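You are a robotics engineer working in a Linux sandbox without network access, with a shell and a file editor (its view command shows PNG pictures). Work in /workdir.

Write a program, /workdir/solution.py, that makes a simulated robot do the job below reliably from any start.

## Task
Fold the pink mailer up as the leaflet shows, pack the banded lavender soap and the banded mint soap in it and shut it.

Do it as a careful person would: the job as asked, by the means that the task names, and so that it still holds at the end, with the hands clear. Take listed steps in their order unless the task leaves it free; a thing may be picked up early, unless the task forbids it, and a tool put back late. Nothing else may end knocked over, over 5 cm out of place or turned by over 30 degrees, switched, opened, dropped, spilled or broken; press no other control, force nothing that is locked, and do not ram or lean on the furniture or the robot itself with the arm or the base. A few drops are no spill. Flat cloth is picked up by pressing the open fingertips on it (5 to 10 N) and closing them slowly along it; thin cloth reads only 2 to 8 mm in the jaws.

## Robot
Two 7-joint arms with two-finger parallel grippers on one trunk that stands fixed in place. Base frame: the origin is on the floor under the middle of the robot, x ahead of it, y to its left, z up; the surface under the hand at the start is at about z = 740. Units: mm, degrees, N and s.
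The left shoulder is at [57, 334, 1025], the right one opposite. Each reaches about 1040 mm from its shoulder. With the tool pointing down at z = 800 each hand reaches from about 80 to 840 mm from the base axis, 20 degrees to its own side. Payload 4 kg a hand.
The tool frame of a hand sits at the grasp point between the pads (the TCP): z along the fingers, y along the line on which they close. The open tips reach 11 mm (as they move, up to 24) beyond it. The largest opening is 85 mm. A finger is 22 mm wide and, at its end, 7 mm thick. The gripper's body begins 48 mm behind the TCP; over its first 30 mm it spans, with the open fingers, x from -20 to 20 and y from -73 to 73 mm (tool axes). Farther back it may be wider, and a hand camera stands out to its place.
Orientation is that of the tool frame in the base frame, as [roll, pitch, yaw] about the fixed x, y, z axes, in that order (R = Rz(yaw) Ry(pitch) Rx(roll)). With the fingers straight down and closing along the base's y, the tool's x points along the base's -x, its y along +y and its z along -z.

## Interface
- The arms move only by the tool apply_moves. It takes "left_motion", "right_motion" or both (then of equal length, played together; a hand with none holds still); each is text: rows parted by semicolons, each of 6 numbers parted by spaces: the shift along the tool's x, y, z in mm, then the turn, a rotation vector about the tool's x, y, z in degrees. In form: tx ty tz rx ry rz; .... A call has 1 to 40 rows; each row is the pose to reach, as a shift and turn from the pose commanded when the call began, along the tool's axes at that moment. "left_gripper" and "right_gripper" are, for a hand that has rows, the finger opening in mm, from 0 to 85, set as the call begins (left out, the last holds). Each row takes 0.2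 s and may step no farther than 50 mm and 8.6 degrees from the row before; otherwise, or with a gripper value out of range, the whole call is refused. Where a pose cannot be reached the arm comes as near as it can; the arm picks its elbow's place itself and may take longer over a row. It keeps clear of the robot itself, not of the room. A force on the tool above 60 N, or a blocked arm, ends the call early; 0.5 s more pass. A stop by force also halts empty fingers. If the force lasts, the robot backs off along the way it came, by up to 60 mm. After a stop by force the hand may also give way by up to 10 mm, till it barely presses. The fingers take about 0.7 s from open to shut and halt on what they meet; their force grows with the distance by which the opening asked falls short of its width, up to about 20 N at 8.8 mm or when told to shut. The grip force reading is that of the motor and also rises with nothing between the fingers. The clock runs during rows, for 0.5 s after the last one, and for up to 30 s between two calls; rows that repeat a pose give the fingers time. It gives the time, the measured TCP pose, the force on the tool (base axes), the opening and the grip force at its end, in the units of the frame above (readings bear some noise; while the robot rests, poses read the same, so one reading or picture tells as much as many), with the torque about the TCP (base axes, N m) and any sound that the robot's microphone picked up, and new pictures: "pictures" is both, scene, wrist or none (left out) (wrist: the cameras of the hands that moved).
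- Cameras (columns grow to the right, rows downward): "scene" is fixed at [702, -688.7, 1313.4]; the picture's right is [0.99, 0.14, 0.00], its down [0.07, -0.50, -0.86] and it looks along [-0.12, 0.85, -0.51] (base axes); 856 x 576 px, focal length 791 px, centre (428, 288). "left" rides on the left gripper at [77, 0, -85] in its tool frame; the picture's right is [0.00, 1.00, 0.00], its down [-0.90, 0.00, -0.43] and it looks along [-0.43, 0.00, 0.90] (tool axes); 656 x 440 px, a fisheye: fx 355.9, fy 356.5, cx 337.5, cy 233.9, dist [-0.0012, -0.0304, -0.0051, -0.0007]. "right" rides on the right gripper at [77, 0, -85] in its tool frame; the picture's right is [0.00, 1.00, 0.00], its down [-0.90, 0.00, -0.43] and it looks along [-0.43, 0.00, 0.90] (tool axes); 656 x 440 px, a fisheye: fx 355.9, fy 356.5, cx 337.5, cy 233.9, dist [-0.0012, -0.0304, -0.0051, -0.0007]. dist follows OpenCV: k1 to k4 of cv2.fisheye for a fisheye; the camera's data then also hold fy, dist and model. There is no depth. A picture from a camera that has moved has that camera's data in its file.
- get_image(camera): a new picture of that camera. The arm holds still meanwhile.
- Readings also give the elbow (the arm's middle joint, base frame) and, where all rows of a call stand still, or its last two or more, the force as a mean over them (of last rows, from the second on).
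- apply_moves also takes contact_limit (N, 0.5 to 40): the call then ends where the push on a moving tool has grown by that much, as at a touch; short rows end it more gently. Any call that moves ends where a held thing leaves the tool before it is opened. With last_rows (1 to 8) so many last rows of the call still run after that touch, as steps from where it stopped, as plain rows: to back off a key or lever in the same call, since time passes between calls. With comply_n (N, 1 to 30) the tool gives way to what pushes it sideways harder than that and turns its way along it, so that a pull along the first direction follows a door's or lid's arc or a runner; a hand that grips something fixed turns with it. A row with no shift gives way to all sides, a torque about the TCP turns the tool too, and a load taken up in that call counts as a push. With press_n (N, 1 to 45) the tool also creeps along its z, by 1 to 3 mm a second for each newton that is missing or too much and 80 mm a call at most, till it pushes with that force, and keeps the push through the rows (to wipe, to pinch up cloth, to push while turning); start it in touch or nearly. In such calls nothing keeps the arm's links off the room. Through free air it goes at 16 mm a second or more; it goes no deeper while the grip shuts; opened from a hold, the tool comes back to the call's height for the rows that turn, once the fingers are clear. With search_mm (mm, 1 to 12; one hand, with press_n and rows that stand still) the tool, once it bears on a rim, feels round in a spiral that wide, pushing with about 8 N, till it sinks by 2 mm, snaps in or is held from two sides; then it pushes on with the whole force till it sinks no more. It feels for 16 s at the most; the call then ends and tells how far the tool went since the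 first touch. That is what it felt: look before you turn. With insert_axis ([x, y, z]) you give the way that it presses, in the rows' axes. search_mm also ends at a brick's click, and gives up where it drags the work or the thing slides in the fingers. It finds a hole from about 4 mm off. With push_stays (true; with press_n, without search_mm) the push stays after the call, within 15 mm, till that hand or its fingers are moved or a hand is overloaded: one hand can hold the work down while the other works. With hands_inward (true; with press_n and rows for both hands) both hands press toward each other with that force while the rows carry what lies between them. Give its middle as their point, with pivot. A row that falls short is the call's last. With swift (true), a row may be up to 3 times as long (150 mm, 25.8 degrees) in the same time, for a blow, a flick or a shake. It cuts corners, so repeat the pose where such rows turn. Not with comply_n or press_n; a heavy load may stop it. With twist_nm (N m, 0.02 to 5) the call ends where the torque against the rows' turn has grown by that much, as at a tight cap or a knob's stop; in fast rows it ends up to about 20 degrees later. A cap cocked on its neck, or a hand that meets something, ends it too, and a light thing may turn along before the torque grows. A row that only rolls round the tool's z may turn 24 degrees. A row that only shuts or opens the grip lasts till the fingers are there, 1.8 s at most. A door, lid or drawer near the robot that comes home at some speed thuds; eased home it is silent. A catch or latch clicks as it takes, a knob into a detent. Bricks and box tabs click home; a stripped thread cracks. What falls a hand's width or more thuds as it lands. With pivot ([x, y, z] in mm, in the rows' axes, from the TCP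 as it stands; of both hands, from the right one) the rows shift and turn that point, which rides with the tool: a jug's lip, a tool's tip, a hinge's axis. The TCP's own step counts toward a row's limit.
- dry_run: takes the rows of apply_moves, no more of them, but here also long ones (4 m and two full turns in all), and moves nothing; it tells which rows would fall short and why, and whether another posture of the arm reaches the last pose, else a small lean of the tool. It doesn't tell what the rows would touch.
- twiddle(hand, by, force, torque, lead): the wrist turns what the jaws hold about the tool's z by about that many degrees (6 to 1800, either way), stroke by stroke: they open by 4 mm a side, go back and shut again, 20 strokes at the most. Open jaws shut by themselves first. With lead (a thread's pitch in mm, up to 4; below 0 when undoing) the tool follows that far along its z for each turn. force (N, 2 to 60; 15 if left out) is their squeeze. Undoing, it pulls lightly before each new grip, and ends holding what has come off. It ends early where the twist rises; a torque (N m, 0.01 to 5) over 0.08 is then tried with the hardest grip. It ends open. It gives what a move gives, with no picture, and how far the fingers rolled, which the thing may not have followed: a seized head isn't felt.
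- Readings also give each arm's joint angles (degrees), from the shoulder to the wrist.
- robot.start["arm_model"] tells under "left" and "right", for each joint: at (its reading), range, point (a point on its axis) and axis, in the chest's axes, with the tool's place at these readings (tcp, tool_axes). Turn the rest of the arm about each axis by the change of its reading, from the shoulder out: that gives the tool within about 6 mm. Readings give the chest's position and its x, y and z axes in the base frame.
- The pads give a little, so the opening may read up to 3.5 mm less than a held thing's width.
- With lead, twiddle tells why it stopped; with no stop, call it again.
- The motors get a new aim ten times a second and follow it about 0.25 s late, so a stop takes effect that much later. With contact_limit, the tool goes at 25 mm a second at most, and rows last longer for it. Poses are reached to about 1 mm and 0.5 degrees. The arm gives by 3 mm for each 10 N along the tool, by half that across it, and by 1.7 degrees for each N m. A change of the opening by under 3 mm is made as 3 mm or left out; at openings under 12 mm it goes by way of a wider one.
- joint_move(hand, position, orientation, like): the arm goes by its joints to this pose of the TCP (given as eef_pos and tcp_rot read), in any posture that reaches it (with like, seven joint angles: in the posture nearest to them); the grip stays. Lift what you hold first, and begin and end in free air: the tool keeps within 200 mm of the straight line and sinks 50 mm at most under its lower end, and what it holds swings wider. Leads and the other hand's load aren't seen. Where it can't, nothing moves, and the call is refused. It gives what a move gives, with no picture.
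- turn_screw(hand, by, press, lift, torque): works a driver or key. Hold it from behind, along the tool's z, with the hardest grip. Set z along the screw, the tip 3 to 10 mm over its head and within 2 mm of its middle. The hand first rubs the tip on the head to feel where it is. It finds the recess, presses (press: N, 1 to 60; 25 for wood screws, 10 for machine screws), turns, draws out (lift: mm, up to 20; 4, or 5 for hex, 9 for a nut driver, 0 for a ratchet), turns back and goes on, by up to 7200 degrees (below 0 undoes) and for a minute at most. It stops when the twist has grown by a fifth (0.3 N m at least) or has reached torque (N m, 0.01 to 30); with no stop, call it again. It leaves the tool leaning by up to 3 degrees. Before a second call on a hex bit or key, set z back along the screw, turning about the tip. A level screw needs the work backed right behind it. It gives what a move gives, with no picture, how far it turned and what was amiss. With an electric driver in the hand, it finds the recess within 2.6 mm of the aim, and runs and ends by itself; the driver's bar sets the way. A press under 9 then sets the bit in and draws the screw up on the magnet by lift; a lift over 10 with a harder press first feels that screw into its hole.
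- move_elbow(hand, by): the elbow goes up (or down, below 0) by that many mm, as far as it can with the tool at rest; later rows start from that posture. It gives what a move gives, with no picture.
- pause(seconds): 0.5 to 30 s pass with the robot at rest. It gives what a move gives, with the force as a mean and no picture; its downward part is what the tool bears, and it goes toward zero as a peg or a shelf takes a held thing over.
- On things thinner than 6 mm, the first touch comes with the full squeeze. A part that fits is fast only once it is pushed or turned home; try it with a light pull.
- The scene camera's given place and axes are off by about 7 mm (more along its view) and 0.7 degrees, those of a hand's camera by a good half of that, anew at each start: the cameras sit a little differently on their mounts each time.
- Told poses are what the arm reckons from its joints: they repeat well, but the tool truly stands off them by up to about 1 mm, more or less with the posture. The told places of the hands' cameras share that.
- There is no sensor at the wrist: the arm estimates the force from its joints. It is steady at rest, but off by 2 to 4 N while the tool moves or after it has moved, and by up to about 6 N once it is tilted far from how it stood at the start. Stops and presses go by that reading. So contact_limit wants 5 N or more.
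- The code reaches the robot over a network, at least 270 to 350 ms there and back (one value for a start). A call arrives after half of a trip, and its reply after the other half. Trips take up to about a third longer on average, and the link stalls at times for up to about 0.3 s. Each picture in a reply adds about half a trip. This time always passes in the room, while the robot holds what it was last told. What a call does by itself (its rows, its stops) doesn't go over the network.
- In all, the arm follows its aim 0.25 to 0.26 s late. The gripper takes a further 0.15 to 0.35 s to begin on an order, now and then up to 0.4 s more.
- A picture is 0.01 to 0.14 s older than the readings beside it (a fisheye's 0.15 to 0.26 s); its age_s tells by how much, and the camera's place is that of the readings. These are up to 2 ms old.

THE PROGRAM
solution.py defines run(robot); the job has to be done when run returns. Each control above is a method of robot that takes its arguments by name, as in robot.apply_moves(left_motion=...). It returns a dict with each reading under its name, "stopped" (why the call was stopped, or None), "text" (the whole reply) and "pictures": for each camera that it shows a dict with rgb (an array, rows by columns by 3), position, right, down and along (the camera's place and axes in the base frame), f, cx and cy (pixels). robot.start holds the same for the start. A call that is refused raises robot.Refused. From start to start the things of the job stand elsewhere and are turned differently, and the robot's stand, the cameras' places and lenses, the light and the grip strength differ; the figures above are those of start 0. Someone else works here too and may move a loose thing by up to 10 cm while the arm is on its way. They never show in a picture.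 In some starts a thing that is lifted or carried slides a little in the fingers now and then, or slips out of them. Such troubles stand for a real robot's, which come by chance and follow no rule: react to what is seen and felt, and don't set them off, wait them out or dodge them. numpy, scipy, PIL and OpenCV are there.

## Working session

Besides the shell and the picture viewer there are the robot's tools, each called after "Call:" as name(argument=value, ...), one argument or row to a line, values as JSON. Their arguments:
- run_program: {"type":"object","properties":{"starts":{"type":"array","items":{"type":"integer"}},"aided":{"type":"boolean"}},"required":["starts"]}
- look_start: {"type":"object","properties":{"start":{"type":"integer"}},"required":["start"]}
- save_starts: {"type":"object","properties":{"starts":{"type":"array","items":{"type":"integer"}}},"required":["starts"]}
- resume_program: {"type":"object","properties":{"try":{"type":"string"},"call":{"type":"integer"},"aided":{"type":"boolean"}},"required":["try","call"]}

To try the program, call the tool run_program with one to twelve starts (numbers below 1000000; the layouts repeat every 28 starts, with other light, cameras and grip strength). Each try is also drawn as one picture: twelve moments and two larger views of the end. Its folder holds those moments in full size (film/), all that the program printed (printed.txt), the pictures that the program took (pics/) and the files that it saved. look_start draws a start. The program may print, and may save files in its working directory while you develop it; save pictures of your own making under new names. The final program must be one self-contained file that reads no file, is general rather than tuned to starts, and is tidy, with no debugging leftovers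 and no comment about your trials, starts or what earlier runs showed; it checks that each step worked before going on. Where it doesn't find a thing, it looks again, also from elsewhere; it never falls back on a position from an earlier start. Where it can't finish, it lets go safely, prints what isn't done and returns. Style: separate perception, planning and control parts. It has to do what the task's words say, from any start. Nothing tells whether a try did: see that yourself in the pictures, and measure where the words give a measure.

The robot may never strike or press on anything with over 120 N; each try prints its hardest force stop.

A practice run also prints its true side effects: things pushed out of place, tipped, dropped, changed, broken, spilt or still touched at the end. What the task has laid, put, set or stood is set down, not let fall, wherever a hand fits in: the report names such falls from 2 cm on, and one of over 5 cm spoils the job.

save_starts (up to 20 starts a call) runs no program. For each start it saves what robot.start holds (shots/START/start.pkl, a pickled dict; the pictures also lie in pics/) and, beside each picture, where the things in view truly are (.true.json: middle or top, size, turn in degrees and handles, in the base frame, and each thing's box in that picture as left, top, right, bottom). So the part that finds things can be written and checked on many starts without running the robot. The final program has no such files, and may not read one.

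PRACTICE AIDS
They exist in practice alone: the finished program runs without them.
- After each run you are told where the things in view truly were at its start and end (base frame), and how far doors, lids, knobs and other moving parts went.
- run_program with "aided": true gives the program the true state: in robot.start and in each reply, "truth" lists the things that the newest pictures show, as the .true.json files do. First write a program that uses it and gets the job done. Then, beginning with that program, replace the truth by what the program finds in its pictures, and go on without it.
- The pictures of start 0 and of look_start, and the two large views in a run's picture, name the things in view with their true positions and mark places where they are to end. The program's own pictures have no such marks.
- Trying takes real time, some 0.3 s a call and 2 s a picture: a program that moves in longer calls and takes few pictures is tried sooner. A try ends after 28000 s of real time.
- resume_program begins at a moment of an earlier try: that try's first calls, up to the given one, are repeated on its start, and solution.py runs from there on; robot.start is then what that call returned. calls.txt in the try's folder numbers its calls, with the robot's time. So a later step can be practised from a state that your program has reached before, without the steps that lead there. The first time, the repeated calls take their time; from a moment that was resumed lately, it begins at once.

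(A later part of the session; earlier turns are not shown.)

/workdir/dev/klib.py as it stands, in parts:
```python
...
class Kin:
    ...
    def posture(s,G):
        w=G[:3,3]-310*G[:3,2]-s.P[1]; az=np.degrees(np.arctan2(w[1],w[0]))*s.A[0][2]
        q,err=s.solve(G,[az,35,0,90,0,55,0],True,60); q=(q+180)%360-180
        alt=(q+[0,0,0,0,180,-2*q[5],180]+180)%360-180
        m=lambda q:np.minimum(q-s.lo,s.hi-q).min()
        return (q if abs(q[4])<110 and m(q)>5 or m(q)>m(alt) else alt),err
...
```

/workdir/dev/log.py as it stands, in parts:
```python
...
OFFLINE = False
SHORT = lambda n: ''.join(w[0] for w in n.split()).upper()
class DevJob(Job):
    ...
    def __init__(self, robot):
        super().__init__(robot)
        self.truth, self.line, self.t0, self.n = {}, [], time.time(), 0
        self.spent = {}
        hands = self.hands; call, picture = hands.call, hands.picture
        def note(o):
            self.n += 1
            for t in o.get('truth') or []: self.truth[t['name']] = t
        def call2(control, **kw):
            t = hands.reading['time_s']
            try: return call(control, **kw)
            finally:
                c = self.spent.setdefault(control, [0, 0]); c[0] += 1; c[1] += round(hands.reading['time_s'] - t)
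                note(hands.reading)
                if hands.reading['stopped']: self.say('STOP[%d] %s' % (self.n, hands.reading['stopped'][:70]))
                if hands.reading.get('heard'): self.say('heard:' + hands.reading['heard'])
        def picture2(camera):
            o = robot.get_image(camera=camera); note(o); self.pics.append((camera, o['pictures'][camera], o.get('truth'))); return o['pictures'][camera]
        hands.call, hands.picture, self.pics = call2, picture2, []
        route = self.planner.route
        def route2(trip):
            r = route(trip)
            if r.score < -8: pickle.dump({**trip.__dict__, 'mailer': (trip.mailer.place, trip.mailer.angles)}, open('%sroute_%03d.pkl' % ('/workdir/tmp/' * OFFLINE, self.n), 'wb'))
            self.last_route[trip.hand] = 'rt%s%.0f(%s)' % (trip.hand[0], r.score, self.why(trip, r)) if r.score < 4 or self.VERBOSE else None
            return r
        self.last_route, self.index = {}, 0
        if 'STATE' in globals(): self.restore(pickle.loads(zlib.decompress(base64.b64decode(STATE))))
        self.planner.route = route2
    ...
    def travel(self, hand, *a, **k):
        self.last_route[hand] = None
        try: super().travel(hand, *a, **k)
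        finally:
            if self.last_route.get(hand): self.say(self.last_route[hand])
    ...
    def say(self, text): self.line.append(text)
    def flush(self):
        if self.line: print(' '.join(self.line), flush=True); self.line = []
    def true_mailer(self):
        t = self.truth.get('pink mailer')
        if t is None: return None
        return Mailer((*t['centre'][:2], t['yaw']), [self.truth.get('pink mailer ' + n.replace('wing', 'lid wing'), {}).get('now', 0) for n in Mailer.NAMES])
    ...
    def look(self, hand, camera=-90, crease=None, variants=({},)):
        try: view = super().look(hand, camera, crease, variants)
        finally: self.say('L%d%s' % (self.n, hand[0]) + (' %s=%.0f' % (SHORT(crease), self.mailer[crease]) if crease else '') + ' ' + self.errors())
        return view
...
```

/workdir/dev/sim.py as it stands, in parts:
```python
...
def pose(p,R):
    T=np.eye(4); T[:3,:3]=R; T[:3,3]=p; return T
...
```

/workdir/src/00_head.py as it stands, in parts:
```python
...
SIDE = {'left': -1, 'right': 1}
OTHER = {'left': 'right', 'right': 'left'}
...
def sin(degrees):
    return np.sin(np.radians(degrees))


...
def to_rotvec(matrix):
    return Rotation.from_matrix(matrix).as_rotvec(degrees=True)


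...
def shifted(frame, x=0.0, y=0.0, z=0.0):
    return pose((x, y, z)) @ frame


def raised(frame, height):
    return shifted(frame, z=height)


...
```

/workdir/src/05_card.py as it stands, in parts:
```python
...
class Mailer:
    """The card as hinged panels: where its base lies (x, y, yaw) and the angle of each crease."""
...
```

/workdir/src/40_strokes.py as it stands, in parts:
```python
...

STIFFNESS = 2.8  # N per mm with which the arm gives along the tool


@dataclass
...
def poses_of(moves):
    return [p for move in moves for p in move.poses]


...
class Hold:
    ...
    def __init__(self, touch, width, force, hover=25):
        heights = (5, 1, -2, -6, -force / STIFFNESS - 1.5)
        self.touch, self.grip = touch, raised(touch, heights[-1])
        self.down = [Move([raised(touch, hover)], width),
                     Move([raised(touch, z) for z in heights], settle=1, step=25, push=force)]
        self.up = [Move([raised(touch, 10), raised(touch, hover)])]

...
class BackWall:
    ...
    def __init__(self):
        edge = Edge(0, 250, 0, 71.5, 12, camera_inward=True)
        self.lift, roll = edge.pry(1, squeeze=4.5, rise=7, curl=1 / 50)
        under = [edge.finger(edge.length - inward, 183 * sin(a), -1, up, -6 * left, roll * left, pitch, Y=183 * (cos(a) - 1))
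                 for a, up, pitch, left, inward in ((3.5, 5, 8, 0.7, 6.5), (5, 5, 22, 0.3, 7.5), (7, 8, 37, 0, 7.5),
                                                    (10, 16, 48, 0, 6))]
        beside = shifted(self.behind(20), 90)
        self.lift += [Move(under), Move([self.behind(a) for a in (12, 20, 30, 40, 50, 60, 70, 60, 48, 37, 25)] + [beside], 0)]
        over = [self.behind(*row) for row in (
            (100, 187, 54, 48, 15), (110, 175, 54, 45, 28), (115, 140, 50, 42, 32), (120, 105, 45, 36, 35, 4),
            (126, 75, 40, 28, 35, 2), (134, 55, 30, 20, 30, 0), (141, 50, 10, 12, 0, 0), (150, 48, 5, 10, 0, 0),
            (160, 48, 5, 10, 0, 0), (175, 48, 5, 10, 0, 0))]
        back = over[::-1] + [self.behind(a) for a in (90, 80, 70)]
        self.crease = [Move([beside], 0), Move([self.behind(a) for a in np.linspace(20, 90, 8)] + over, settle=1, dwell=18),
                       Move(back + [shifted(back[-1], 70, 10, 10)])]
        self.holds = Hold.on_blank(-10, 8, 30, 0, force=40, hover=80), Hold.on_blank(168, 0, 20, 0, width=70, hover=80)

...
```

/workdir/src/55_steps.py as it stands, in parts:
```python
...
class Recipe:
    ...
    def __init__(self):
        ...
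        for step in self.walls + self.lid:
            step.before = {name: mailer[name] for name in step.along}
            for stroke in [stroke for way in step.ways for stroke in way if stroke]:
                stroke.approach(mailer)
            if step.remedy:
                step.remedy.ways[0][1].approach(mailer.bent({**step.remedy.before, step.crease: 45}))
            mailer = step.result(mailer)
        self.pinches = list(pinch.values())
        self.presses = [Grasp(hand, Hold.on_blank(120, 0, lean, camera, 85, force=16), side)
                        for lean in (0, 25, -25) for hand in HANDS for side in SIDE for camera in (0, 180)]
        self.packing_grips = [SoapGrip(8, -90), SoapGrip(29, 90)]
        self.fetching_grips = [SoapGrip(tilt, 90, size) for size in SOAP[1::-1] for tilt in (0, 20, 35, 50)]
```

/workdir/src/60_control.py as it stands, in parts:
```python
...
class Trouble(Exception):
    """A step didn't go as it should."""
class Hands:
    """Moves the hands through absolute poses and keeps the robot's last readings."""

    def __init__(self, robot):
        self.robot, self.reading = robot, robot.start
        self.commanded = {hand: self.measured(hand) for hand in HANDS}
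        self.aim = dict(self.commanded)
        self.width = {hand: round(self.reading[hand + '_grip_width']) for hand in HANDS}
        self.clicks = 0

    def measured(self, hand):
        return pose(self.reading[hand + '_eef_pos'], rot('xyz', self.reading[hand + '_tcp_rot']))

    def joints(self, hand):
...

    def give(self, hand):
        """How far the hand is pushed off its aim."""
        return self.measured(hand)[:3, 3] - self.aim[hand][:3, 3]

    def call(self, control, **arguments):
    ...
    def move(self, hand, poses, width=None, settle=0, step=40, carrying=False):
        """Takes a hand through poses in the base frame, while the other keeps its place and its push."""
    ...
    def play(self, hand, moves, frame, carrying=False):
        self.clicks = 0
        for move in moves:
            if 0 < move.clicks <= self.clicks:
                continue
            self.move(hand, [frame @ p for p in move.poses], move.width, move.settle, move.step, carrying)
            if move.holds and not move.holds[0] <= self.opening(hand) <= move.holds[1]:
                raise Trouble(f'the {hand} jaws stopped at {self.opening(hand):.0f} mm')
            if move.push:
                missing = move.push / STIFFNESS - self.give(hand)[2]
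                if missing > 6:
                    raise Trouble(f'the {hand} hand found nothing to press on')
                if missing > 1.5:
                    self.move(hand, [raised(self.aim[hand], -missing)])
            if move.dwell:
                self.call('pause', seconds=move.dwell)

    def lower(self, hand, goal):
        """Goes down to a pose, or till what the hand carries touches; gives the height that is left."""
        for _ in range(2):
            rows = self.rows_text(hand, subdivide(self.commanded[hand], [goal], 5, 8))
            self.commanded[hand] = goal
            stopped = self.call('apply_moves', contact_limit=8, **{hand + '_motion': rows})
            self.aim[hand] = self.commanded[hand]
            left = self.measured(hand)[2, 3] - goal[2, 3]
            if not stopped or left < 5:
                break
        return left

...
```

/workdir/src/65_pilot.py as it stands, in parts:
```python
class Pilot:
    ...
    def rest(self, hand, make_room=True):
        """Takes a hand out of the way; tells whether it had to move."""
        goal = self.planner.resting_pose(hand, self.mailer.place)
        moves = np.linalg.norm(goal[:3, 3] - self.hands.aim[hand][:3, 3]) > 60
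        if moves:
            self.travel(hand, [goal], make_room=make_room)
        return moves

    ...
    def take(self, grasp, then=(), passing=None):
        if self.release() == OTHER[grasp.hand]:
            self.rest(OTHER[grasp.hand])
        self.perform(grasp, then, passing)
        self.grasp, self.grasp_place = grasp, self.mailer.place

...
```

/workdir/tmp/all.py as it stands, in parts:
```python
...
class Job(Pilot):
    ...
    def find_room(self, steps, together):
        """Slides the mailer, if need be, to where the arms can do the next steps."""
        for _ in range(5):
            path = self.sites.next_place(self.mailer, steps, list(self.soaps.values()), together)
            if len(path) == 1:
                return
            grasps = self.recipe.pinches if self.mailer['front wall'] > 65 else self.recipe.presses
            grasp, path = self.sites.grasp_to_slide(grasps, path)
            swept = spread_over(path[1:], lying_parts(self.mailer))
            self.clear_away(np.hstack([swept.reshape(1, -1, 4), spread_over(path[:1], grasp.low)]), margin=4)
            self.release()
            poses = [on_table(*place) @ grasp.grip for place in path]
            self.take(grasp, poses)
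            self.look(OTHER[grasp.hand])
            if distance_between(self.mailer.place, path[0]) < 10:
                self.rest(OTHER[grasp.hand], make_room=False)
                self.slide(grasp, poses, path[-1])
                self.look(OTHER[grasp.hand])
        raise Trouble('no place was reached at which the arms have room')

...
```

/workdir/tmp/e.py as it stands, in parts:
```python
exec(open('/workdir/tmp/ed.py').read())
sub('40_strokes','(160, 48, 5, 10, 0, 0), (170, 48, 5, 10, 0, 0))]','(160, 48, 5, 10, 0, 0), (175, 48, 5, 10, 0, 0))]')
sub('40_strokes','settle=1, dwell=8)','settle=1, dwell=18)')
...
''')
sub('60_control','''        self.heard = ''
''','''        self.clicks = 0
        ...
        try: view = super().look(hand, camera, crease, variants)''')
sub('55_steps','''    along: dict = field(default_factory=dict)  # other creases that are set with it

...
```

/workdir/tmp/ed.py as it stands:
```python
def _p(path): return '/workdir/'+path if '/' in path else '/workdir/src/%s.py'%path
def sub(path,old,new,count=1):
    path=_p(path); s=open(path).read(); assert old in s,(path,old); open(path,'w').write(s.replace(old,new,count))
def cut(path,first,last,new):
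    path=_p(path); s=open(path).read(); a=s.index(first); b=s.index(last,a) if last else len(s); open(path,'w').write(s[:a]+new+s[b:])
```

```bash
cd /workdir && cat dev/dry.py && cat src/50_route.py | sed -n 1,175p
```

```text
"""Whole job, kinematics only. usage: dry.py [-v] start..."""
import os,re; os.environ['OMP_NUM_THREADS']=os.environ['OPENBLAS_NUM_THREADS']='1'
exec(open('/workdir/tmp/env.py').read())
exec(compile(open('/workdir/dev/log.py').read(),'log.py','exec'))
OFFLINE=True
class Stub:
    class Refused(Exception): pass
    def __init__(s,S):
        s.A={h:Arm(S,h) for h in HANDS}; s.q={h:np.array(S[h+'_joint angles']) for h in HANDS}; s.cmd={h:s.A[h].forward(s.q[h][None])[0][0] for h in HANDS}
        s.t=0; s.w={h:85 for h in HANDS}; s.start={**S,**s.reply()}; s.job=None; s.seen={}
    def reply(s,text=''):
        o={'time_s':s.t,'stopped':None,'text':text}
        for h in HANDS: o.update({h+'_eef_pos':s.cmd[h][:3,3],h+'_tcp_rot':roll_pitch_yaw(s.cmd[h][:3,:3]),h+'_joint angles':s.q[h].copy(),h+'_grip_width':s.w[h]})
        return o
    def check(s,h,C):
        A=s.A[h]; B=A.balls(C); O=s.A[OTHER[h]].balls(s.q[OTHER[h]]); J=s.job
        lim=np.minimum(C-A.low,A.high-C).min(0); j=lim.argmin()
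        for k,v,th in (('j%d'%(j+1),lim[j],6),('mg',A.margin(C).min(),3),('arms',arm_clearance(B,O,not J.holds(OTHER[h])).min(),5),('room',J.planner.room.clearance(B,RADII).min(),0),('trunk',trunk_clearance(B).min(),5)):
            if v<th: J.say('!%d%s:%s=%.0f'%(J.n,h[0],k,v)); J.bad.append(v)
    def apply_moves(s,contact_limit=None,**kw):
        text=''
        for h in HANDS:
            if kw.get(h+'_motion'):
                v=np.array([r.split() for r in kw[h+'_motion'].split(';')],float); rows=np.array([s.cmd[h]@pose(r[:3],from_rotvec(r[3:])) for r in v])
                (C,),(sh,)=s.A[h].follow(s.q[h][None],rows[None]); s.q[h]=C[-1]; s.cmd[h]=rows[-1]; s.check(h,C)
                if sh>3: s.job.say('!short%.0f'%sh); s.job.bad.append(-sh)
        s.t+=len(rows)*.2+.85; return s.reply(text)
    def joint_move(s,hand,position,orientation,like):
        like=np.array(like); s.t+=abs(like-s.q[hand]).max()/20+1.3; s.check(hand,np.linspace(s.q[hand],like,20)); s.q[hand]=like; s.cmd[hand]=pose(position,rot('xyz',orientation)); return s.reply()
    def pause(s,seconds): s.t+=seconds+.3; return s.reply()
play0=Hands.play
Hands.play=lambda s,h,moves,F,carrying=False: play0(s,h,[replace(m,holds=None,push=0) for m in moves],F,carrying)
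def dry(st,seed=0):
    S,T,R,m,soaps=setup(st); t=T['pink mailer']; robot=Stub(start(st)); rng=np.random.default_rng(seed+st); g=globals()
    class J(DevJob):
        bad=[]; kick=np.zeros(3); slides=0
        def survey(s): s.mailer=Mailer((*t['centre'][:2],t['yaw'])); s.planner.room=R; s.soaps=dict(zip(SOAPS,soaps)); s.laid={}
        def view(s,c): robot.t+=.5; s.n+=1
        def perform(s,stroke,*a,**k):
            super().perform(stroke,*a,**k)
            if not isinstance(stroke,Grasp) and s.mailer['right back ear']<10: s.kick=rng.normal(0,1,3)*(2,2,3)
        def slide(s,*a): s.slides+=1; super().slide(*a)
        def put_down(s,pick,laid,o):
            super().put_down(pick,laid,o)
            if np.linalg.norm(laid[:2,3]-s.mailer.place[:2])<70: s.laid[pick.name]=np.array([40*SIDE[pick.half],0])
        def say(s,text):
            if '-v' in sys.argv or text[0] in '!' or text.startswith(('rt','slide','pick')): super().say(text)
        def flush(s):
            if '-v' in sys.argv: super().flush()
    job=robot.job=J(robot)
    def fm(views,expected,*a,**k):
        m=expected.at(expected.place+job.kick); job.kick=np.zeros(3); return m
    g['find_mailer']=fm; g['locate_soap']=lambda v,name,room,near=None: near if near is not None else dict(zip(SOAPS,soaps))[name]
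    g['soap_in_box']=lambda v,name,m: job.laid.get(name)
    t0=time.time()
    import io,contextlib; out=io.StringIO()
    with contextlib.redirect_stdout(sys.stdout if '-v' in sys.argv else out):
        try: job.run()
        except Exception: print(traceback.format_exc()[-900:])
    text=out.getvalue().replace('The mailer is folded, packed and shut.\n','ok').replace('\n',' / ')
    print('== %d %s sim %.0f cpu %.0f jm %s: %s %s'%(st,m.place.round(),robot.t,time.time()-t0,job.spent.get('joint_move'),re.sub(r' sc14| w85| s50|(?<=pick)( )','',' '.join(job.line)).replace('pickl l t8 ','').replace('pickm r t8 ','').replace('slide','').replace('. ',' ').replace('.]',']').replace('[ ','[').replace('  ',' '),text),flush=True)
if __name__=='__main__':
    for st in [a for a in sys.argv[1:] if a[0]!='-']: dry(int(st))

def key_poses(poses, step=60, turn=16):
    """A path thinned out or filled in to about even steps, for judging it."""
    kept = [poses[0]]
    for candidate in poses[1:-1]:
        change = inverse(kept[-1]) @ candidate
        if np.linalg.norm(change[:3, 3]) > step / 2 or np.linalg.norm(to_rotvec(change[:3, :3])) > turn / 2:
            kept.append(candidate)
    return np.array(kept[:1] + subdivide(kept[0], kept[1:] + poses[-1:], step, turn))


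def keep_out(mailer):
    """The box around all that stands up from the mailer: its frame and two corners."""
    points = mailer.locate(EDGE_PANELS, EDGE_POINTS)
    points = np.vstack([points[points[:, 2] > 15], [(-HALF_WIDTH, -HALF_DEPTH, 0), (HALF_WIDTH, HALF_DEPTH, 0)]])
    return mailer.frame, points.min(0), points.max(0)


def box_clearance(balls, radii, frame, low, high):
    local = apply(inverse(frame), balls)
    return (np.linalg.norm(np.maximum(0, np.maximum(low - local, local - high)), axis=-1) - radii).min(-1)


def trunk_clearance(balls):
    """Distance from the robot's mast and from the plate that its arms stand on."""
    mast = (np.linalg.norm(balls[..., :2], axis=-1) - RADII - 45).min(-1)
    count = len(HAND_BALLS) + 4
    return np.minimum(mast, box_clearance(balls[..., :count, :], RADII[:count], np.eye(4), (-130, -430, 0), (130, 430, 900)))


def arm_clearance(balls, others, hands_too=True):
    squares = (balls ** 2).sum(-1)[..., None] + (others ** 2).sum(-1)[..., None, :] - 2 * balls @ others.swapaxes(-1, -2)
    gaps = np.sqrt(abs(squares)) - (RADII[:, None] + RADII)
    if not hands_too:
        gaps[..., :len(HAND_BALLS), :len(HAND_BALLS)] = np.inf
    return gaps.min((-1, -2))


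def lifted_clear(hand_pose, box, extra=0):
    for height in range(0, 300, 15):
        balls = apply(raised(hand_pose, height), HAND_BALLS[:, :3])
        if box_clearance(balls, HAND_BALLS[:, 3], *box) > 20 and (balls[:, 2] - HAND_BALLS[:, 3]).min() > TABLE_Z + 60:
            break
    return raised(hand_pose, height + extra)


@dataclass
class Trip:
    """A hand that is to get from where it is to the first of some poses, in a posture that suits them all."""
    hand: str
    joints: np.ndarray
    now: np.ndarray
    poses: list
    mailer: Mailer
    others: np.ndarray          # balls of the other arm
    other_holds: bool           # the hands then work side by side
    passing: np.ndarray = None  # balls of the other arm on the way that it will take later

    @property
    def obstacles(self):
        return {'others': self.others, 'hands_too': not self.other_holds, 'passing': self.passing}


@dataclass
class Route:
    """Up from where the hand is, over by the joints, and down to where its work begins."""
    rise: np.ndarray
    swings: list  # of (pose, joints)
    score: float


class Planner:
    """Judges paths by the room that they leave to the joints and around the arm.

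    A score is in degrees of joint travel; a clearance counts half a degree for each mm.
    """

    ROLLS = np.arange(-75.0, 76, 15)
    AMPLE = 22.0

    def __init__(self, start, room):
        self.arms = {hand: Arm(start, hand) for hand in HANDS}
        self.room = room

    def work_scores(self, hand, paths, **obstacles):
        """For each path and each roll of the upper arm, the joints along the path and their score."""
        joints = self.arms[hand].postures(paths[:, 0], self.ROLLS)
        course, short = self.arms[hand].follow(joints, np.repeat(paths, len(self.ROLLS), axis=0))
        course = course.reshape(len(paths), len(self.ROLLS), -1, 7)
        return course, self.course_scores(hand, course, short.reshape(len(paths), -1), **obstacles)

    def course_scores(self, hand, course, short, others=None, hands_too=True, passing=None, box=None):
        arm = self.arms[hand]
        balls = arm.balls(course)
        clearance = np.minimum(trunk_clearance(balls), self.room.clearance(balls, RADII) + 10)
        if box:
            clearance = np.minimum(clearance, box_clearance(balls, RADII, *box) + 20)
        if others is not None:
            clearance = np.minimum(clearance, arm_clearance(balls, others, hands_too) + 10)
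        if passing is not None:
            clearance = np.minimum(clearance, arm_clearance(balls[..., -1:, :, :], passing, False).min(-1)[..., None] + 20)
        return np.minimum(arm.margin(course), clearance / 2).min(-1) - 3 * np.maximum(0, short - 2)

    def suits(self, trip, joints, drop):
        """The score of a posture, with the hand above the first pose, for a trip's work."""
        course, short = self.arms[trip.hand].follow(joints[None], key_poses([drop] + trip.poses)[None])
        return self.course_scores(trip.hand, course, short, **trip.obstacles)[0]

    def air_clearance(self, balls, others, box):
        """Least clearance on ways through free air; it counts a little more where an end of the way is tight."""
        clearance = np.minimum.reduce([trunk_clearance(balls), self.room.clearance(balls, RADII),
                                       arm_clearance(balls, others), box_clearance(balls, RADII, *box),
                                       (balls[..., 2] - RADII).min(-1) - TABLE_Z - 30])
        return clearance.min(-1) + np.clip(20 - np.minimum(clearance[..., 0], clearance[..., -1]), 0, 15)

    def swing_clearance(self, trip, first, last, box):
        """Least clearance on the straight ways in joint space from one posture to each of some others."""
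        balls = self.arms[trip.hand].balls(first + (last - first)[:, None] * np.linspace(0, 1, 15)[:, None])
        # The robot takes another way where the tool would stray or sink too far.
        tips = balls[..., :2, :].mean(-2)
        chord = tips[:, :1] + (tips[:, -1:] - tips[:, :1]) * np.linspace(0, 1, 15)[:, None]
        stray = np.linalg.norm(tips[:, :, None] - chord[:, None], axis=-1).min(-1).max(-1)
        sink = tips[:, [0, -1], 2].min(1) - tips[..., 2].min(1)
        return np.minimum(self.air_clearance(balls, trip.others, box), np.minimum(220 - stray, 75 - sink).clip(-5))

    def straight_way(self, trip):
        """Poses that lead up, straight over and to above the trip's first pose, if that leaves ample room."""
        arm, box = self.arms[trip.hand], keep_out(trip.mailer)
        for turns, more in ((0, 0), (1, 0), (0, 50), (1, 50)):
            rise, drop = lifted_clear(trip.now, box, more), lifted_clear(trip.poses[0], box, more)
            way, upward = [rise] + glide(rise, drop, turns), key_poses([trip.now, rise])
            (course,), (short,) = arm.follow(trip.joints[None], np.concatenate([upward, key_poses(way, 40)])[None])
            if (short < 2 and arm.margin(course).min() > 12
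                    and self.air_clearance(arm.balls(course[len(upward):]), trip.others, box) > 24
                    and self.suits(trip, course[-1], drop) > self.AMPLE - 4):
                return way
        return None

    def route(self, trip):
        """The best way by the joints."""
        arm, box, best = self.arms[trip.hand], keep_out(trip.mailer), None
        rest = self.resting_pose(trip.hand, trip.mailer.place)
        stops = arm.postures(rest[None], self.ROLLS[3:8:2])
        for rise_more, drop_more in ((0, 0), (60, 60), (120, 0), (0, 120), (140, 140)):
            rise, drop = lifted_clear(trip.now, box, rise_more), lifted_clear(trip.poses[0], box, drop_more)
            ((*_, risen),), (short,) = arm.follow(trip.joints[None], key_poses([trip.now, rise])[None])
            (courses,), (scores,) = self.work_scores(trip.hand, key_poses([drop] + trip.poses)[None], **trip.obstacles)
            strain = 3 * max(0, short - 2) + 2 * max(0, min(8, arm.margin(trip.joints)) - arm.margin(risen))
            goals, scores = courses[:, 0], np.minimum(scores, self.AMPLE) - strain - (rise_more + drop_more) / 100
            for stop, first_leg in [(None, np.inf)] + list(zip(stops, self.swing_clearance(trip, risen, stops, box))):
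                origin = risen if stop is None else stop
                clearance = np.minimum(first_leg, self.swing_clearance(trip, origin, goals, box))
                total = scores - np.maximum(0, 30 - clearance) - np.abs(goals - origin).max(1) / 60 - 5 * (stop is not None)
                i = total.argmax()
                if best is None or total[i] > best.score:
                    best = Route(rise, ([] if stop is None else [(rest, stop)]) + [(drop, goals[i])], total[i])
            if best.score > self.AMPLE - 6:
                break
        return best

    def resting_pose(self, hand, work):
        """High up, and turned outward from the work."""
        x, y, _ = self.arms[hand].shoulder
        away = np.clip(bearing(work[:2] - (x, y)) - 60 * SIDE[hand], -90, 90)
        return tool((x + 370 * cos(away), y + 370 * sin(away), TABLE_Z + 360), away)

    def look_pose(self, hand, target, camera, height, others=None):
        """Fingers pointing at a spot on the table from as nearly overhead as the arm allows."""
        toward = bearing(self.arms[hand].shoulder[:2] - target)
        leans, turns = np.reshape(np.meshgrid([0, 12, 24, 36, 48, 56], [0, -30, 30]), (2, -1))
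        poses = np.array([backed(tool((*target, TABLE_Z), camera + turn, leaning(toward, lean)), height / cos(lean))
                          for lean, turn in zip(leans, turns)])
        scores = self.work_scores(hand, poses[:, None], others=others)[1].max(1)
        return poses[(np.minimum(scores, self.AMPLE) - leans / 4 - abs(turns) / 10).argmax()]
```

```bash
cd /workdir && cat > tmp/e1.py <<'EOF'
exec(open('/workdir/tmp/ed.py').read())
sub('60_control','''            self.move(hand, [frame @ p for p in move.poses], move.width, move.settle, move.step, carrying)
''','''            idle = self.force(hand)
            self.move(hand, [frame @ p for p in move.poses], move.width, move.settle, move.step, carrying)
''')
cut('60_control','''                missing = move.push / STIFFNESS''','''            if move.dwell:''','''                self.bear_down(hand, move.push, idle)
''')
sub('60_control','''    def lower(self, hand, goal):''','''    def bear_down(self, hand, force, idle):
        """Shifts the aim till the hand pushes straight down with at least a force; idle is the reading in free air.

        How far the arm gives under a push, and to which side, depends much on its posture.
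        """
        for _ in range(4):
            felt, give = self.force(hand) - idle, self.give(hand)[2]
            if give < 3:
                raise Trouble(f'the {hand} hand found nothing to press on')
            deeper = np.clip((force - felt[2]) / np.clip(felt[2] / give, 1.2, 4), 0, max(0, 42 - give))
            if abs(felt[:2]).max() < 5 and (felt[2] > 0.9 * force or deeper < 1):
                return
            self.move(hand, [shifted(self.aim[hand], *felt[:2] / 4, -deeper)], settle=2, step=10)

    def lower(self, hand, goal):''')
sub('60_control','''    def give(self, hand):''','''    def force(self, hand):
        return np.array(self.reading[hand + '_force'])

    def give(self, hand):''')
sub('40_strokes','''
STIFFNESS = 2.8  # N per mm with which the arm gives along the tool
''','')
sub('40_strokes','''        heights = (5, 1, -2, -6, -force / STIFFNESS - 1.5)
''','''        heights = (5, 1, -2, -6, -force / 3 - 3)
''')
sub('40_strokes','settle=1, step=25, push=force','settle=2, step=25, push=force')
sub('40_strokes','force=40, hover=80','force=42, hover=80')
sub('40_strokes','40, 28)','40, 24)')
sub('55_steps','force=16), side','force=13), side')
sub('/workdir/dev/log.py'[9:],'''        hands.call, hands.picture, self.pics''','''        bear = hands.bear_down
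        def bear2(hand, force, idle):
            f0, n0 = hands.force(hand) - idle, self.n
            try: bear(hand, force, idle)
            finally: self.say('H%s>%s/%.0f' % (f0.round().astype(int), (hands.force(hand) - idle).round().astype(int), hands.give(hand)[2]) + 'x%d' % (self.n - n0))
        hands.bear_down = bear2
        hands.call, hands.picture, self.pics''')
EOF
python tmp/e1.py && grep -n STIFFNESS src/*.py; cat > tmp/x10.py <<'EOF'
def experiment(J):
    H=J.hands; step=J.recipe.walls[2]
    hand=OTHER[J.grasp.hand]; grasp=J.grasp; o=grasp.hand
    stroke=[s for g,s in step.ways if g is grasp][0]
    for i in range(4):
        J.take(grasp); J.look(hand); J.flush()
        def rep():
            t=J.true_mailer(); a=dict(zip(map(SHORT,Mailer.NAMES),t.angles)); h=196*sin(a['BW'])+131*sin(a['L'])+26*sin(a['TF']); F=J.mailer.frame
            return 'h%.1f yaw%.0f g%s F%s'%(h,t.place[2],F[:3,:3].T@H.give(hand),(F[:3,:3].T@H.reading[hand+'_force']).round())
        F=J.mailer.frame; J.travel(hand,[F@p for p in poses_of(stroke.moves)]); out=[]
        for m in stroke.moves[:4]:
            H.play(hand,[m],F); out.append(rep())
        print('|'.join(out[1:]),H.force(o),flush=True)
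        H.move(hand,[F@shifted(stroke.moves[3].poses[-1],45*SIDE[hand],0,5),F@stroke.moves[0].poses[0]@pose((-30,0,-30))])
        J.rest(hand)
        J.look(hand)
EOF
./mk runs/059_start299/state_131.pkl tmp/x10.py
```

```text
(no output)
```

Call:
resume_program(
  try="062_start299",
  call=131,
  aided=true,
)

```text
start 299: the program ran to its end; ended at 351 s after 6 calls; force stops 0; side effects: mailer is still touched; picture: runs/063_start299/film.png
truly, at the start (base frame, mm): pink mailer middle [455.0, -587.0, 741.0], turned -44.0 degrees; banded lavender soap middle [605.0, -272.0, 749.0], turned 54.0 degrees; pink mailer inside top [457.0, -584.0, 743.0], turned -44.0 degrees; banded mint soap middle [695.0, -720.0, 749.0], turned 105.0 degrees; pink mailer back wall middle [515.0, -524.0, 741.0], turned to -0.0 degrees (shut 90.0, open 0.0); pink mailer left back ear middle [436.0, -450.0, 741.0], turned to 0.0 degrees (shut 90.0, open 0.0); pink mailer left outer wall middle [368.0, -502.0, 741.0], turned to -0.0 degrees (shut 90.0, open 0.0); pink mailer left wall top middle [342.0, -477.0, 741.0], turned to 0.0 degrees (shut 90.0, open 0.0); pink mailer front wall middle [395.0, -648.0, 741.0], turned to 0.0 degrees (shut 90.0, open 0.0); pink mailer left front ear middle [317.0, -572.0, 741.0], turned to -0.0 degrees (shut 90.0, open 0.0); pink mailer left lid wing middle [501.0, -393.0, 741.0], turned to 0.0 degrees (shut 90.0, open 0.0); pink mailer lid middle [574.0, -463.0, 741.0], turned to -0.0 degrees (shut 90.0, open 0.0); pink mailer left inner wall middle [317.0, -453.0, 741.0], turned to 0.0 degrees (shut 90.0, open 0.0); pink mailer right back ear middle [592.0, -601.0, 741.0], turned to 0.0 degrees (shut 90.0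, open 0.0); pink mailer right outer wall middle [542.0, -671.0, 741.0], turned to -0.0 degrees (shut 90.0, open 0.0); pink mailer right front ear middle [474.0, -723.0, 741.0], turned to -0.0 degrees (shut 90.0, open 0.0)
truly, at the end (base frame, mm): pink mailer middle [383.0, -364.0, 741.0], turned -90.0 degrees; banded lavender soap middle [341.0, -801.0, 749.0], turned -60.0 degrees; pink mailer inside top [387.0, -364.0, 743.0], turned -90.0 degrees; banded mint soap middle [695.0, -720.0, 749.0], turned 105.0 degrees; pink mailer front wall middle [324.0, -364.0, 773.0], turned to 80.5 degrees (shut 90.0, open 0.0); pink mailer back wall middle [470.0, -364.0, 741.0], turned to 0.0 degrees (shut 90.0, open 0.0); pink mailer right outer wall middle [384.0, -485.0, 742.0], turned to 0.0 degrees (shut 90.0, open 0.0); pink mailer left outer wall middle [383.0, -243.0, 742.0], turned to 0.1 degrees (shut 90.0, open 0.0); pink mailer right front ear middle [322.0, -473.0, 772.0], turned to -5.0 degrees (shut 90.0, open 0.0); pink mailer left front ear middle [322.0, -256.0, 772.0], turned to -5.0 degrees (shut 90.0, open 0.0); pink mailer right back ear middle [469.0, -473.0, 742.0], turned to 0.3 degrees (shut 90.0, open 0.0); pink mailer left back ear middle [468.0, -255.0, 742.0], turned to 0.3 degrees (shut 90.0, open 0.0); pink mailer right wall top middle [384.0, -521.0, 742.0], turned to 0.4 degrees (shut 90.0, open 0.0); pink mailer left wall top middle [383.0, -207.0, 742.0], turned to -0.1 degrees (shut 90.0, open 0.0); pink mailer lid middle [555.0, -364.0, 742.0], turned to 0.0 degrees (shut 90.0, open 0.0); pink mailer right lid wing middle [555.0, -465.0, 742.0], turned to 0.1 degrees (shut 90.0, open 0.0)
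truly, parts that move: pink mailer back wall turns from 90 (shut) to 0 (open) degrees: -0 at the start, -0 to -0 on the way, 0 at the end; pink mailer left back ear turns from 90 (shut) to 0 (open) degrees: 0 at the start, 0 to 0.3 on the way, 0.3 at the end; pink mailer left outer wall turns from 90 (shut) to 0 (open) degrees: -0 at the start, -0 to 0.1 on the way, 0.1 at the end; pink mailer left wall top turns from 90 (shut) to 0 (open) degrees: 0 at the start, -0.1 to 0 on the way, -0.1 at the end; pink mailer front wall turns from 90 (shut) to 0 (open) degrees: 0 at the start, 0 to 80.6 on the way, 80.5 at the end; pink mailer left front ear turns from 90 (shut) to 0 (open) degrees: -0 at the start, -5 to -0 on the way, -5 at the end; pink mailer left lid wing turns from 90 (shut) to 0 (open) degrees: 0 at the start, 0 to 0.2 on the way, 0.2 at the end; pink mailer lid turns from 90 (shut) to 0 (open) degrees: -0 at the start, -0 to -0 on the way, 0 at the end
G132l STOP[137] stopped in row 3 (left hand): the arm was blocked; the commanded pose  H[-2  7 17]>[1 1 2]/0x2
tion.py", line 1773, in take
    self.perform(grasp, then, passing)
    ~~~~~~~~~~~~^^^^^^^^^^^^^^^^^^^^^^
  File "solution.py", line 2171, in perform
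    self.say(('G' if isinstance(stroke, Grasp) else 'S') + '%d%s' % (self.n, stroke.hand[0])); super().perform(stroke, *a, **k)
                                                                                               ~~~~~~~~~~~~~~~^^^^^^^^^^^^^^^^^
  File "solution.py", line 1768, in perform
    self.hands.play(stroke.hand, stroke.moves, frame)
    ~~~~~~~~~~~~~~~^^^^^^^^^^^^^^^^^^^^^^^^^^^^^^^^^^
  File "solution.py", line 1669, in play
    self.bear_down(hand, move.push, idle)
    ~~~~~~~~~~~~~~^^^^^^^^^^^^^^^^^^^^^^^
  File "solution.py", line 2104, in bear2
    try: bear(hand, force, idle)
         ~~~~^^^^^^^^^^^^^^^^^^^
  File "solution.py", line 1685, in bear_down
    self.move(hand, [shifted(self.aim[hand], *felt[:2] / 4, -deeper)], settle=2, step=10)
    ~~~~~~~~~^^^^^^^^^^^^^^^^^^^^^^^^^^^^^^^^^^^^^^^^^^^^^^^^^^^^^^^^^^^^^^^^^^^^^^^^^^^^
  File "solution.py", line 1652, in move
    raise Trouble(stopped)
<run_path>.Trouble: stopped in row 3 (left hand): the arm was blocked; the commanded pose is now the measured one

FW80 BW0 L0 TF0 LOW0 LWT-0 LIW-0 LFE-5 LBE0 LW0 ROW0 RWT0 RIW0 RFE-5 RBE0 RW0
calls 137 sim 351 real 11 {'apply_moves': [6, 12]}
```

```bash
cd /workdir && cat > tmp/x11.py <<'EOF'
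def experiment(J):
    H=J.hands; step=J.recipe.walls[2]
    hand=OTHER[J.grasp.hand]; grasp=J.grasp; o=grasp.hand; a0=H.aim[o]
    try:
        for i in range(8):
            H.move(o,[raised(H.aim[o],-3)],settle=2); print('hold',H.force(o),H.give(o),to_rotvec(H.measured(o)[:3,:3]@H.aim[o][:3,:3].T))
    except Trouble as t: print(t)
    H.move(o,[raised(a0,25)],settle=2); print('free',H.force(o))
    H.move(o,[raised(a0,10)],settle=2); print('touch',H.force(o),H.give(o))
    ax=(H.aim[o][:3,:3].T@(0,0,-1)).tolist()
    for i in range(2):
        H.call('apply_moves',press_n=42,push_stays=True,insert_axis=ax,**{o+'_motion':';'.join(['0 0 0 0 0 0']*15)}); print('press',H.force(o),H.give(o),H.reading['text'][:300])
    H.call('pause',seconds=2); print(H.force(o),H.give(o))
    J.look(hand); J.flush(); print(H.force(o),H.give(o))
EOF
./mk runs/059_start299/state_131.pkl tmp/x11.py
```

```text
(no output)
```

Call:
resume_program(
  try="063_start299",
  call=131,
  aided=true,
)

```text
start 299: the program ran to its end; ended at 366 s after 14 calls; force stops 1, the hardest at 60 N; side effects: mailer is still touched; picture: runs/064_start299/film.png
truly, at the start (base frame, mm): pink mailer middle [455.0, -587.0, 741.0], turned -44.0 degrees; banded lavender soap middle [605.0, -272.0, 749.0], turned 54.0 degrees; pink mailer inside top [457.0, -584.0, 743.0], turned -44.0 degrees; banded mint soap middle [695.0, -720.0, 749.0], turned 105.0 degrees; pink mailer back wall middle [515.0, -524.0, 741.0], turned to -0.0 degrees (shut 90.0, open 0.0); pink mailer left back ear middle [436.0, -450.0, 741.0], turned to 0.0 degrees (shut 90.0, open 0.0); pink mailer left outer wall middle [368.0, -502.0, 741.0], turned to -0.0 degrees (shut 90.0, open 0.0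); pink mailer left wall top middle [342.0, -477.0, 741.0], turned to 0.0 degrees (shut 90.0, open 0.0); pink mailer front wall middle [395.0, -648.0, 741.0], turned to 0.0 degrees (shut 90.0, open 0.0); pink mailer left front ear middle [317.0, -572.0, 741.0], turned to -0.0 degrees (shut 90.0, open 0.0); pink mailer left lid wing middle [501.0, -393.0, 741.0], turned to 0.0 degrees (shut 90.0, open 0.0); pink mailer lid middle [574.0, -463.0, 741.0], turned to -0.0 degrees (shut 90.0, open 0.0); pink mailer left inner wall middle [317.0, -453.0, 741.0], turned to 0.0 degrees (shut 90.0, open 0.0); pink mailer right back ear middle [592.0, -601.0, 741.0], turned to 0.0 degrees (shut 90.0, open 0.0); pink mailer right outer wall middle [542.0, -671.0, 741.0], turned to -0.0 degrees (shut 90.0, open 0.0); pink mailer right front ear middle [474.0, -723.0, 741.0], turned to -0.0 degrees (shut 90.0, open 0.0)
truly, at the end (base frame, mm): pink mailer middle [386.0, -370.0, 741.0], turned -90.0 degrees; banded lavender soap middle [341.0, -801.0, 749.0], turned -60.0 degrees; pink mailer inside top [390.0, -370.0, 743.0], turned -90.0 degrees; banded mint soap middle [695.0, -720.0, 749.0], turned 105.0 degrees; pink mailer front wall middle [327.0, -370.0, 773.0], turned to 80.3 degrees (shut 90.0, open 0.0); pink mailer back wall middle [473.0, -370.0, 742.0], turned to 0.0 degrees (shut 90.0, open 0.0); pink mailer left outer wall middle [386.0, -249.0, 742.0], turned to 0.1 degrees (shut 90.0, open 0.0); pink mailer right outer wall middle [387.0, -491.0, 742.0], turned to 0.1 degrees (shut 90.0, open 0.0); pink mailer left front ear middle [325.0, -262.0, 772.0], turned to -5.0 degrees (shut 90.0, open 0.0); pink mailer right front ear middle [325.0, -479.0, 772.0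], turned to -5.0 degrees (shut 90.0, open 0.0); pink mailer left back ear middle [471.0, -261.0, 742.0], turned to 0.4 degrees (shut 90.0, open 0.0); pink mailer right back ear middle [472.0, -479.0, 742.0], turned to 0.3 degrees (shut 90.0, open 0.0); pink mailer left wall top middle [386.0, -213.0, 742.0], turned to -0.1 degrees (shut 90.0, open 0.0); pink mailer right wall top middle [387.0, -527.0, 742.0], turned to 0.4 degrees (shut 90.0, open 0.0); pink mailer lid middle [558.0, -370.0, 742.0], turned to -0.0 degrees (shut 90.0, open 0.0); pink mailer left lid wing middle [558.0, -269.0, 742.0], turned to 0.2 degrees (shut 90.0, open 0.0)
truly, parts that move: pink mailer back wall turns from 90 (shut) to 0 (open) degrees: -0 at the start, -0 to -0 on the way, 0 at the end; pink mailer left back ear turns from 90 (shut) to 0 (open) degrees: 0 at the start, 0 to 0.4 on the way, 0.4 at the end; pink mailer left outer wall turns from 90 (shut) to 0 (open) degrees: -0 at the start, -0 to 0.2 on the way, 0.1 at the end; pink mailer left wall top turns from 90 (shut) to 0 (open) degrees: 0 at the start, -0.1 to 0 on the way, -0.1 at the end; pink mailer front wall turns from 90 (shut) to 0 (open) degrees: 0 at the start, 0 to 80.6 on the way, 80.3 at the end; pink mailer left front ear turns from 90 (shut) to 0 (open) degrees: -0 at the start, -5 to -0 on the way, -5 at the end; pink mailer left lid wing turns from 90 (shut) to 0 (open) degrees: 0 at the start, 0 to 0.2 on the way, 0.2 at the end; pink mailer lid turns from 90 (shut) to 0 (open) degrees: -0 at the start, -0 to -0 on the way, -0 at the end
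9] [-1.3 -0.5 -0.1]
hold [-7.6 11.6 34.8] [ 2.2 -4.6 31.9] [-1.3 -0.5 -0.1]
hold [-7.7 12.8 38. ] [ 2.2 -4.7 34.8] [-1.5 -0.7  0. ]
hold [-8.5 14.9 41.7] [ 2.3 -4.7 37.8] [-1.5 -0.7  0. ]
free [-0.3 -0.6  0.6]
touch [-0.5  1.8  5.5] [ 1.3 -1.1  4.4]
press [-1.2  1.   1.7] [ 3.3 -4.   4.5] time_s: 356.9
left_eef_pos: [392.5, -362.9, 768.2]
left_tcp_rot: [179.4, 31.3, 89.8]
left_force: [-1.2, 1.0, 1.7]
left_mean force: [-3.55, 8.03, 19.74]
left_torque: [0.1, 0.18, -0.01]
left_grip_width: 0.0
left_grasp_force: 29.9
left_joint angles: [59.2, 62.4, 2.5, 64.0, -35.9, 30.7, -121.1]
left_elb
press [-8.1 16.4 41.9] [ 6.4 -9.2  3.8] time_s: 360.7
left_eef_pos: [395.6, -368.1, 767.5]
left_tcp_rot: [178.6, 32.7, 89.3]
left_force: [-8.1, 16.4, 41.9]
left_mean force: [-6.69, 13.37, 33.72]
left_still pressing with: 42
left_torque: [0.35, 0.26, -0.11]
left_grip_width: 0.0
left_grasp_force: 29.5
left_joint angles: [58.6, 62.9, 1.2, 64
[-8.2 15.9 41.7] [ 6.5 -9.4  3.8]
STOP[142] stopped in row 6 (left hand): the force on the tool passed its limit a STOP[145] stopped in row 2 (left hand): the arm was blocked; the commanded pose  L145r e(-7.6 -3.7 0.2)
experiment
    J.look(hand); J.flush(); print(H.force(o),H.give(o))
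    ~~~~~~^^^^^^
  File "solution.py", line 2157, in look
    try: view = super().look(hand, camera, crease, variants)
                ~~~~~~~~~~~~^^^^^^^^^^^^^^^^^^^^^^^^^^^^^^^^
  File "solution.py", line 1794, in look
    views = [self.view_from_above(hand, apply(self.mailer.frame, middle)[:2], self.mailer.place[2] + camera + turn),
             ~~~~~~~~~~~~~~~~~~~~^^^^^^^^^^^^^^^^^^^^^^^^^^^^^^^^^^^^^^^^^^^^^^^^^^^^^^^^^^^^^^^^^^^^^^^^^^^^^^^^^^
  File "solution.py", line 1785, in view_from_above
    self.travel(hand, [self.planner.look_pose(hand, target, camera, height, others)])
    ~~~~~~~~~~~^^^^^^^^^^^^^^^^^^^^^^^^^^^^^^^^^^^^^^^^^^^^^^^^^^^^^^^^^^^^^^^^^^^^^^
  File "solution.py", line 2126, in travel
    try: super().travel(hand, *a, **k)
         ~~~~~~~~~~~~~~^^^^^^^^^^^^^^^
  File "solution.py", line 1743, in travel
    hands.move(hand, way, step=45, carrying=carrying)
    ~~~~~~~~~~^^^^^^^^^^^^^^^^^^^^^^^^^^^^^^^^^^^^^^^
  File "solution.py", line 1652, in move
    raise Trouble(stopped)
<run_path>.Trouble: stopped in row 2 (left hand): the arm was blocked; the commanded pose is now the measured one

FW80 BW0 L-0 TF0 LOW0 LWT-0 LIW-0 LFE-5 LBE0 LW0 ROW0 RWT0 RIW0 RFE-5 RBE0 RW0
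calls 145 sim 365 real 30 {'apply_moves': [13, 25], 'pause': [1, 3]}
```

```bash
cd /workdir && head -8 runs/064_start299/printed.txt; cat > tmp/e1.py <<'EOF'
exec(open('/workdir/tmp/ed.py').read())
cut('60_control','''        for _ in range(4):
            felt, give''','''    def lower(self''','''        for _ in range(5):
            felt, give = self.force(hand) - idle, self.give(hand)[2]
            if give < 3:
                raise Trouble(f'the {hand} hand found nothing to press on')
            deeper = np.clip((force - felt[2]) / np.clip(felt[2] / give, 1, 4), 0, max(0, self.MOST_GIVE - give))
            if abs(felt[:2]).max() < 3.5 and (felt[2] > 0.9 * force or deeper < 1.5):
                return
            sideways = felt[:2] / 3.5 * (1 + deeper / give)
            self.move(hand, [shifted(self.aim[hand], *sideways, -deeper)], settle=2, step=10)

''')
sub('60_control','''keeps the robot's last readings."""

''','''keeps the robot's last readings."""

    MOST_GIVE = 32  # an arm that is pushed much farther off its aim counts as blocked

''')
sub('dev/log.py','''            f0, n0 = hands.force(hand) - idle, self.n
''','''            f0, n0 = hands.force(hand) - idle, self.n
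            if OFFLINE: return
''')
EOF
python tmp/e1.py && ./mk runs/059_start299/state_131.pkl tmp/x10.py
```

```text
hold [-3.8  5.9 19.6] [ 1.2 -2.6 17.2] [-0.7 -0.4 -0. ]
hold [-4.7  7.9 23.4] [ 1.2 -2.6 20.1] [-0.8 -0.4 -0.1]
hold [-5.6  9.6 26.8] [ 1.3 -2.8 23.1] [-0.9 -0.4 -0.1]
hold [-5.3  8.3 27.8] [ 2.2 -4.6 26. ] [-1.1 -0.6 -0. ]
hold [-6.7  9.6 31.1] [ 2.2 -4.6 28.9] [-1.3 -0.5 -0.1]
hold [-7.6 11.6 34.8] [ 2.2 -4.6 31.9] [-1.3 -0.5 -0.1]
hold [-7.7 12.8 38. ] [ 2.2 -4.7 34.8] [-1.5 -0.7  0. ]
hold [-8.5 14.9 41.7] [ 2.3 -4.7 37.8] [-1.5 -0.7  0. ]
```

Call:
resume_program(
  try="064_start299",
  call=131,
  aided=true,
)

```text
start 299: the program ran to its end; ended at 580 s after 85 calls; force stops 0; side effects: mailer is still touched; picture: runs/065_start299/film.png
truly, at the start (base frame, mm): pink mailer middle [455.0, -587.0, 741.0], turned -44.0 degrees; banded lavender soap middle [605.0, -272.0, 749.0], turned 54.0 degrees; pink mailer inside top [457.0, -584.0, 743.0], turned -44.0 degrees; banded mint soap middle [695.0, -720.0, 749.0], turned 105.0 degrees; pink mailer back wall middle [515.0, -524.0, 741.0], turned to -0.0 degrees (shut 90.0, open 0.0); pink mailer left back ear middle [436.0, -450.0, 741.0], turned to 0.0 degrees (shut 90.0, open 0.0); pink mailer left outer wall middle [368.0, -502.0, 741.0], turned to -0.0 degrees (shut 90.0, open 0.0); pink mailer left wall top middle [342.0, -477.0, 741.0], turned to 0.0 degrees (shut 90.0, open 0.0); pink mailer front wall middle [395.0, -648.0, 741.0], turned to 0.0 degrees (shut 90.0, open 0.0); pink mailer left front ear middle [317.0, -572.0, 741.0], turned to -0.0 degrees (shut 90.0, open 0.0); pink mailer left lid wing middle [501.0, -393.0, 741.0], turned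 to 0.0 degrees (shut 90.0, open 0.0); pink mailer lid middle [574.0, -463.0, 741.0], turned to -0.0 degrees (shut 90.0, open 0.0); pink mailer left inner wall middle [317.0, -453.0, 741.0], turned to 0.0 degrees (shut 90.0, open 0.0); pink mailer right back ear middle [592.0, -601.0, 741.0], turned to 0.0 degrees (shut 90.0, open 0.0); pink mailer right outer wall middle [542.0, -671.0, 741.0], turned to -0.0 degrees (shut 90.0, open 0.0); pink mailer right front ear middle [474.0, -723.0, 741.0], turned to -0.0 degrees (shut 90.0, open 0.0)
truly, at the end (base frame, mm): pink mailer middle [381.0, -361.0, 741.0], turned -82.0 degrees; banded lavender soap middle [341.0, -801.0, 749.0], turned -60.0 degrees; pink mailer inside top [385.0, -360.0, 743.0], turned -82.0 degrees; banded mint soap middle [695.0, -720.0, 749.0], turned 105.0 degrees; pink mailer front wall middle [322.0, -370.0, 773.0], turned to 80.1 degrees (shut 90.0, open 0.0); pink mailer back wall middle [467.0, -349.0, 742.0], turned to 0.1 degrees (shut 90.0, open 0.0); pink mailer right outer wall middle [399.0, -481.0, 742.0], turned to 0.6 degrees (shut 90.0, open 0.0); pink mailer left outer wall middle [364.0, -241.0, 742.0], turned to 0.1 degrees (shut 90.0, open 0.0); pink mailer right front ear middle [336.0, -477.0, 772.0], turned to -4.9 degrees (shut 90.0, open 0.0); pink mailer left front ear middle [305.0, -262.0, 772.0], turned to -4.9 degrees (shut 90.0, open 0.0); pink mailer right back ear middle [481.0, -456.0, 742.0], turned to 0.3 degrees (shut 90.0, open 0.0); pink mailer left back ear middle [450.0, -241.0, 742.0], turned to 0.2 degrees (shut 90.0, open 0.0); pink mailer right wall top middle [404.0, -516.0, 742.0], turned to 0.2 degrees (shut 90.0, open 0.0); pink mailer left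 wall top middle [359.0, -206.0, 742.0], turned to -0.1 degrees (shut 90.0, open 0.0); pink mailer lid middle [551.0, -336.0, 742.0], turned to -0.1 degrees (shut 90.0, open 0.0); pink mailer right lid wing middle [565.0, -436.0, 742.0], turned to 0.4 degrees (shut 90.0, open 0.0)
truly, parts that move: pink mailer back wall turns from 90 (shut) to 0 (open) degrees: -0 at the start, -0 to 6.5 on the way, 0.1 at the end; pink mailer left back ear turns from 90 (shut) to 0 (open) degrees: 0 at the start, 0 to 0.3 on the way, 0.2 at the end; pink mailer left outer wall turns from 90 (shut) to 0 (open) degrees: -0 at the start, -0 to 0.3 on the way, 0.1 at the end; pink mailer left wall top turns from 90 (shut) to 0 (open) degrees: 0 at the start, -0.1 to 0 on the way, -0.1 at the end; pink mailer front wall turns from 90 (shut) to 0 (open) degrees: 0 at the start, 0 to 80.6 on the way, 80.1 at the end; pink mailer left front ear turns from 90 (shut) to 0 (open) degrees: -0 at the start, -5 to -0 on the way, -4.9 at the end; pink mailer left lid wing turns from 90 (shut) to 0 (open) degrees: 0 at the start, 0 to 0.4 on the way, 0.4 at the end; pink mailer lid turns from 90 (shut) to 0 (open) degrees: -0 at the start, -0.2 to 4.5 on the way, -0.1 at the end
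G132l H[-2  5 17]>[-2  2 31]/32x3 L141r e(1.2 0.6 0.2)
h0.0 yaw-90 g[4.2 0.1 0.8] F[ 5. -1.  1.]|h4.3 yaw-89 g[3.  0.9 0.5] F[ 4.  4. -1.]|h31.2 yaw-88 g[ 0.1 -0.1  0. ] F[ 0.  1. -1.] [-2.   4.7 31.9]
L152r e(0.6 0.4 0.4) G153l H[-3  5 17]>[-2  2 32]/32x3 L162r e(0.7 1.3 0.4)
h0.0 yaw-88 g[ 4.4 -0.   0.6] F[5. 2. 0.]|h5.2 yaw-87 g[3.7 1.3 0. ] F[5. 4. 1.]|h32.3 yaw-86 g[-0.1  0.2  0.3] F[-0.  1. -1.] [-1.   3.7 33.1]
rtr4(j9) L173r e(0.8 0.8 0.4) G174l H[-3  7 16]>[-1  2 31]/32x3 L183r e(0.5 0.5 0.4)
h0.1 yaw-86 g[4.1 0.5 0.6] F[ 5. -0.  1.]|h4.0 yaw-85 g[ 3.7  1.4 -0.1] F[ 4.  2. -0.]|h31.6 yaw-84 g[0.2 0.2 0.1] F[ 0.  4. -1.] [-2.1  4.1 31.5]
rtr-0(j5) L194r e(1.2 0.4 0.4) G195l H[-3  5 16]>[-1  2 30]/32x3 L204r e(1.2 0.6 0.4)
h0.1 yaw-84 g[4.5 0.7 0.8] F[ 5. -0.  1.]|h5.2 yaw-83 g[3.6 0.9 1. ] F[4. 3. 0.]|h32.0 yaw-82 g[0.3 0.4 0.7] F[-1.  2.  1.] [-3.   2.8 31.5]
FW80 BW0 L-0 TF0 LOW0 LWT-0 LIW0 LFE-5 LBE0 LW0 ROW1 RWT0 RIW0 RFE-5 RBE0 RW0
calls 216 sim 578 real 334 {'apply_moves': [60, 133], 'joint_move': [9, 110]}
```

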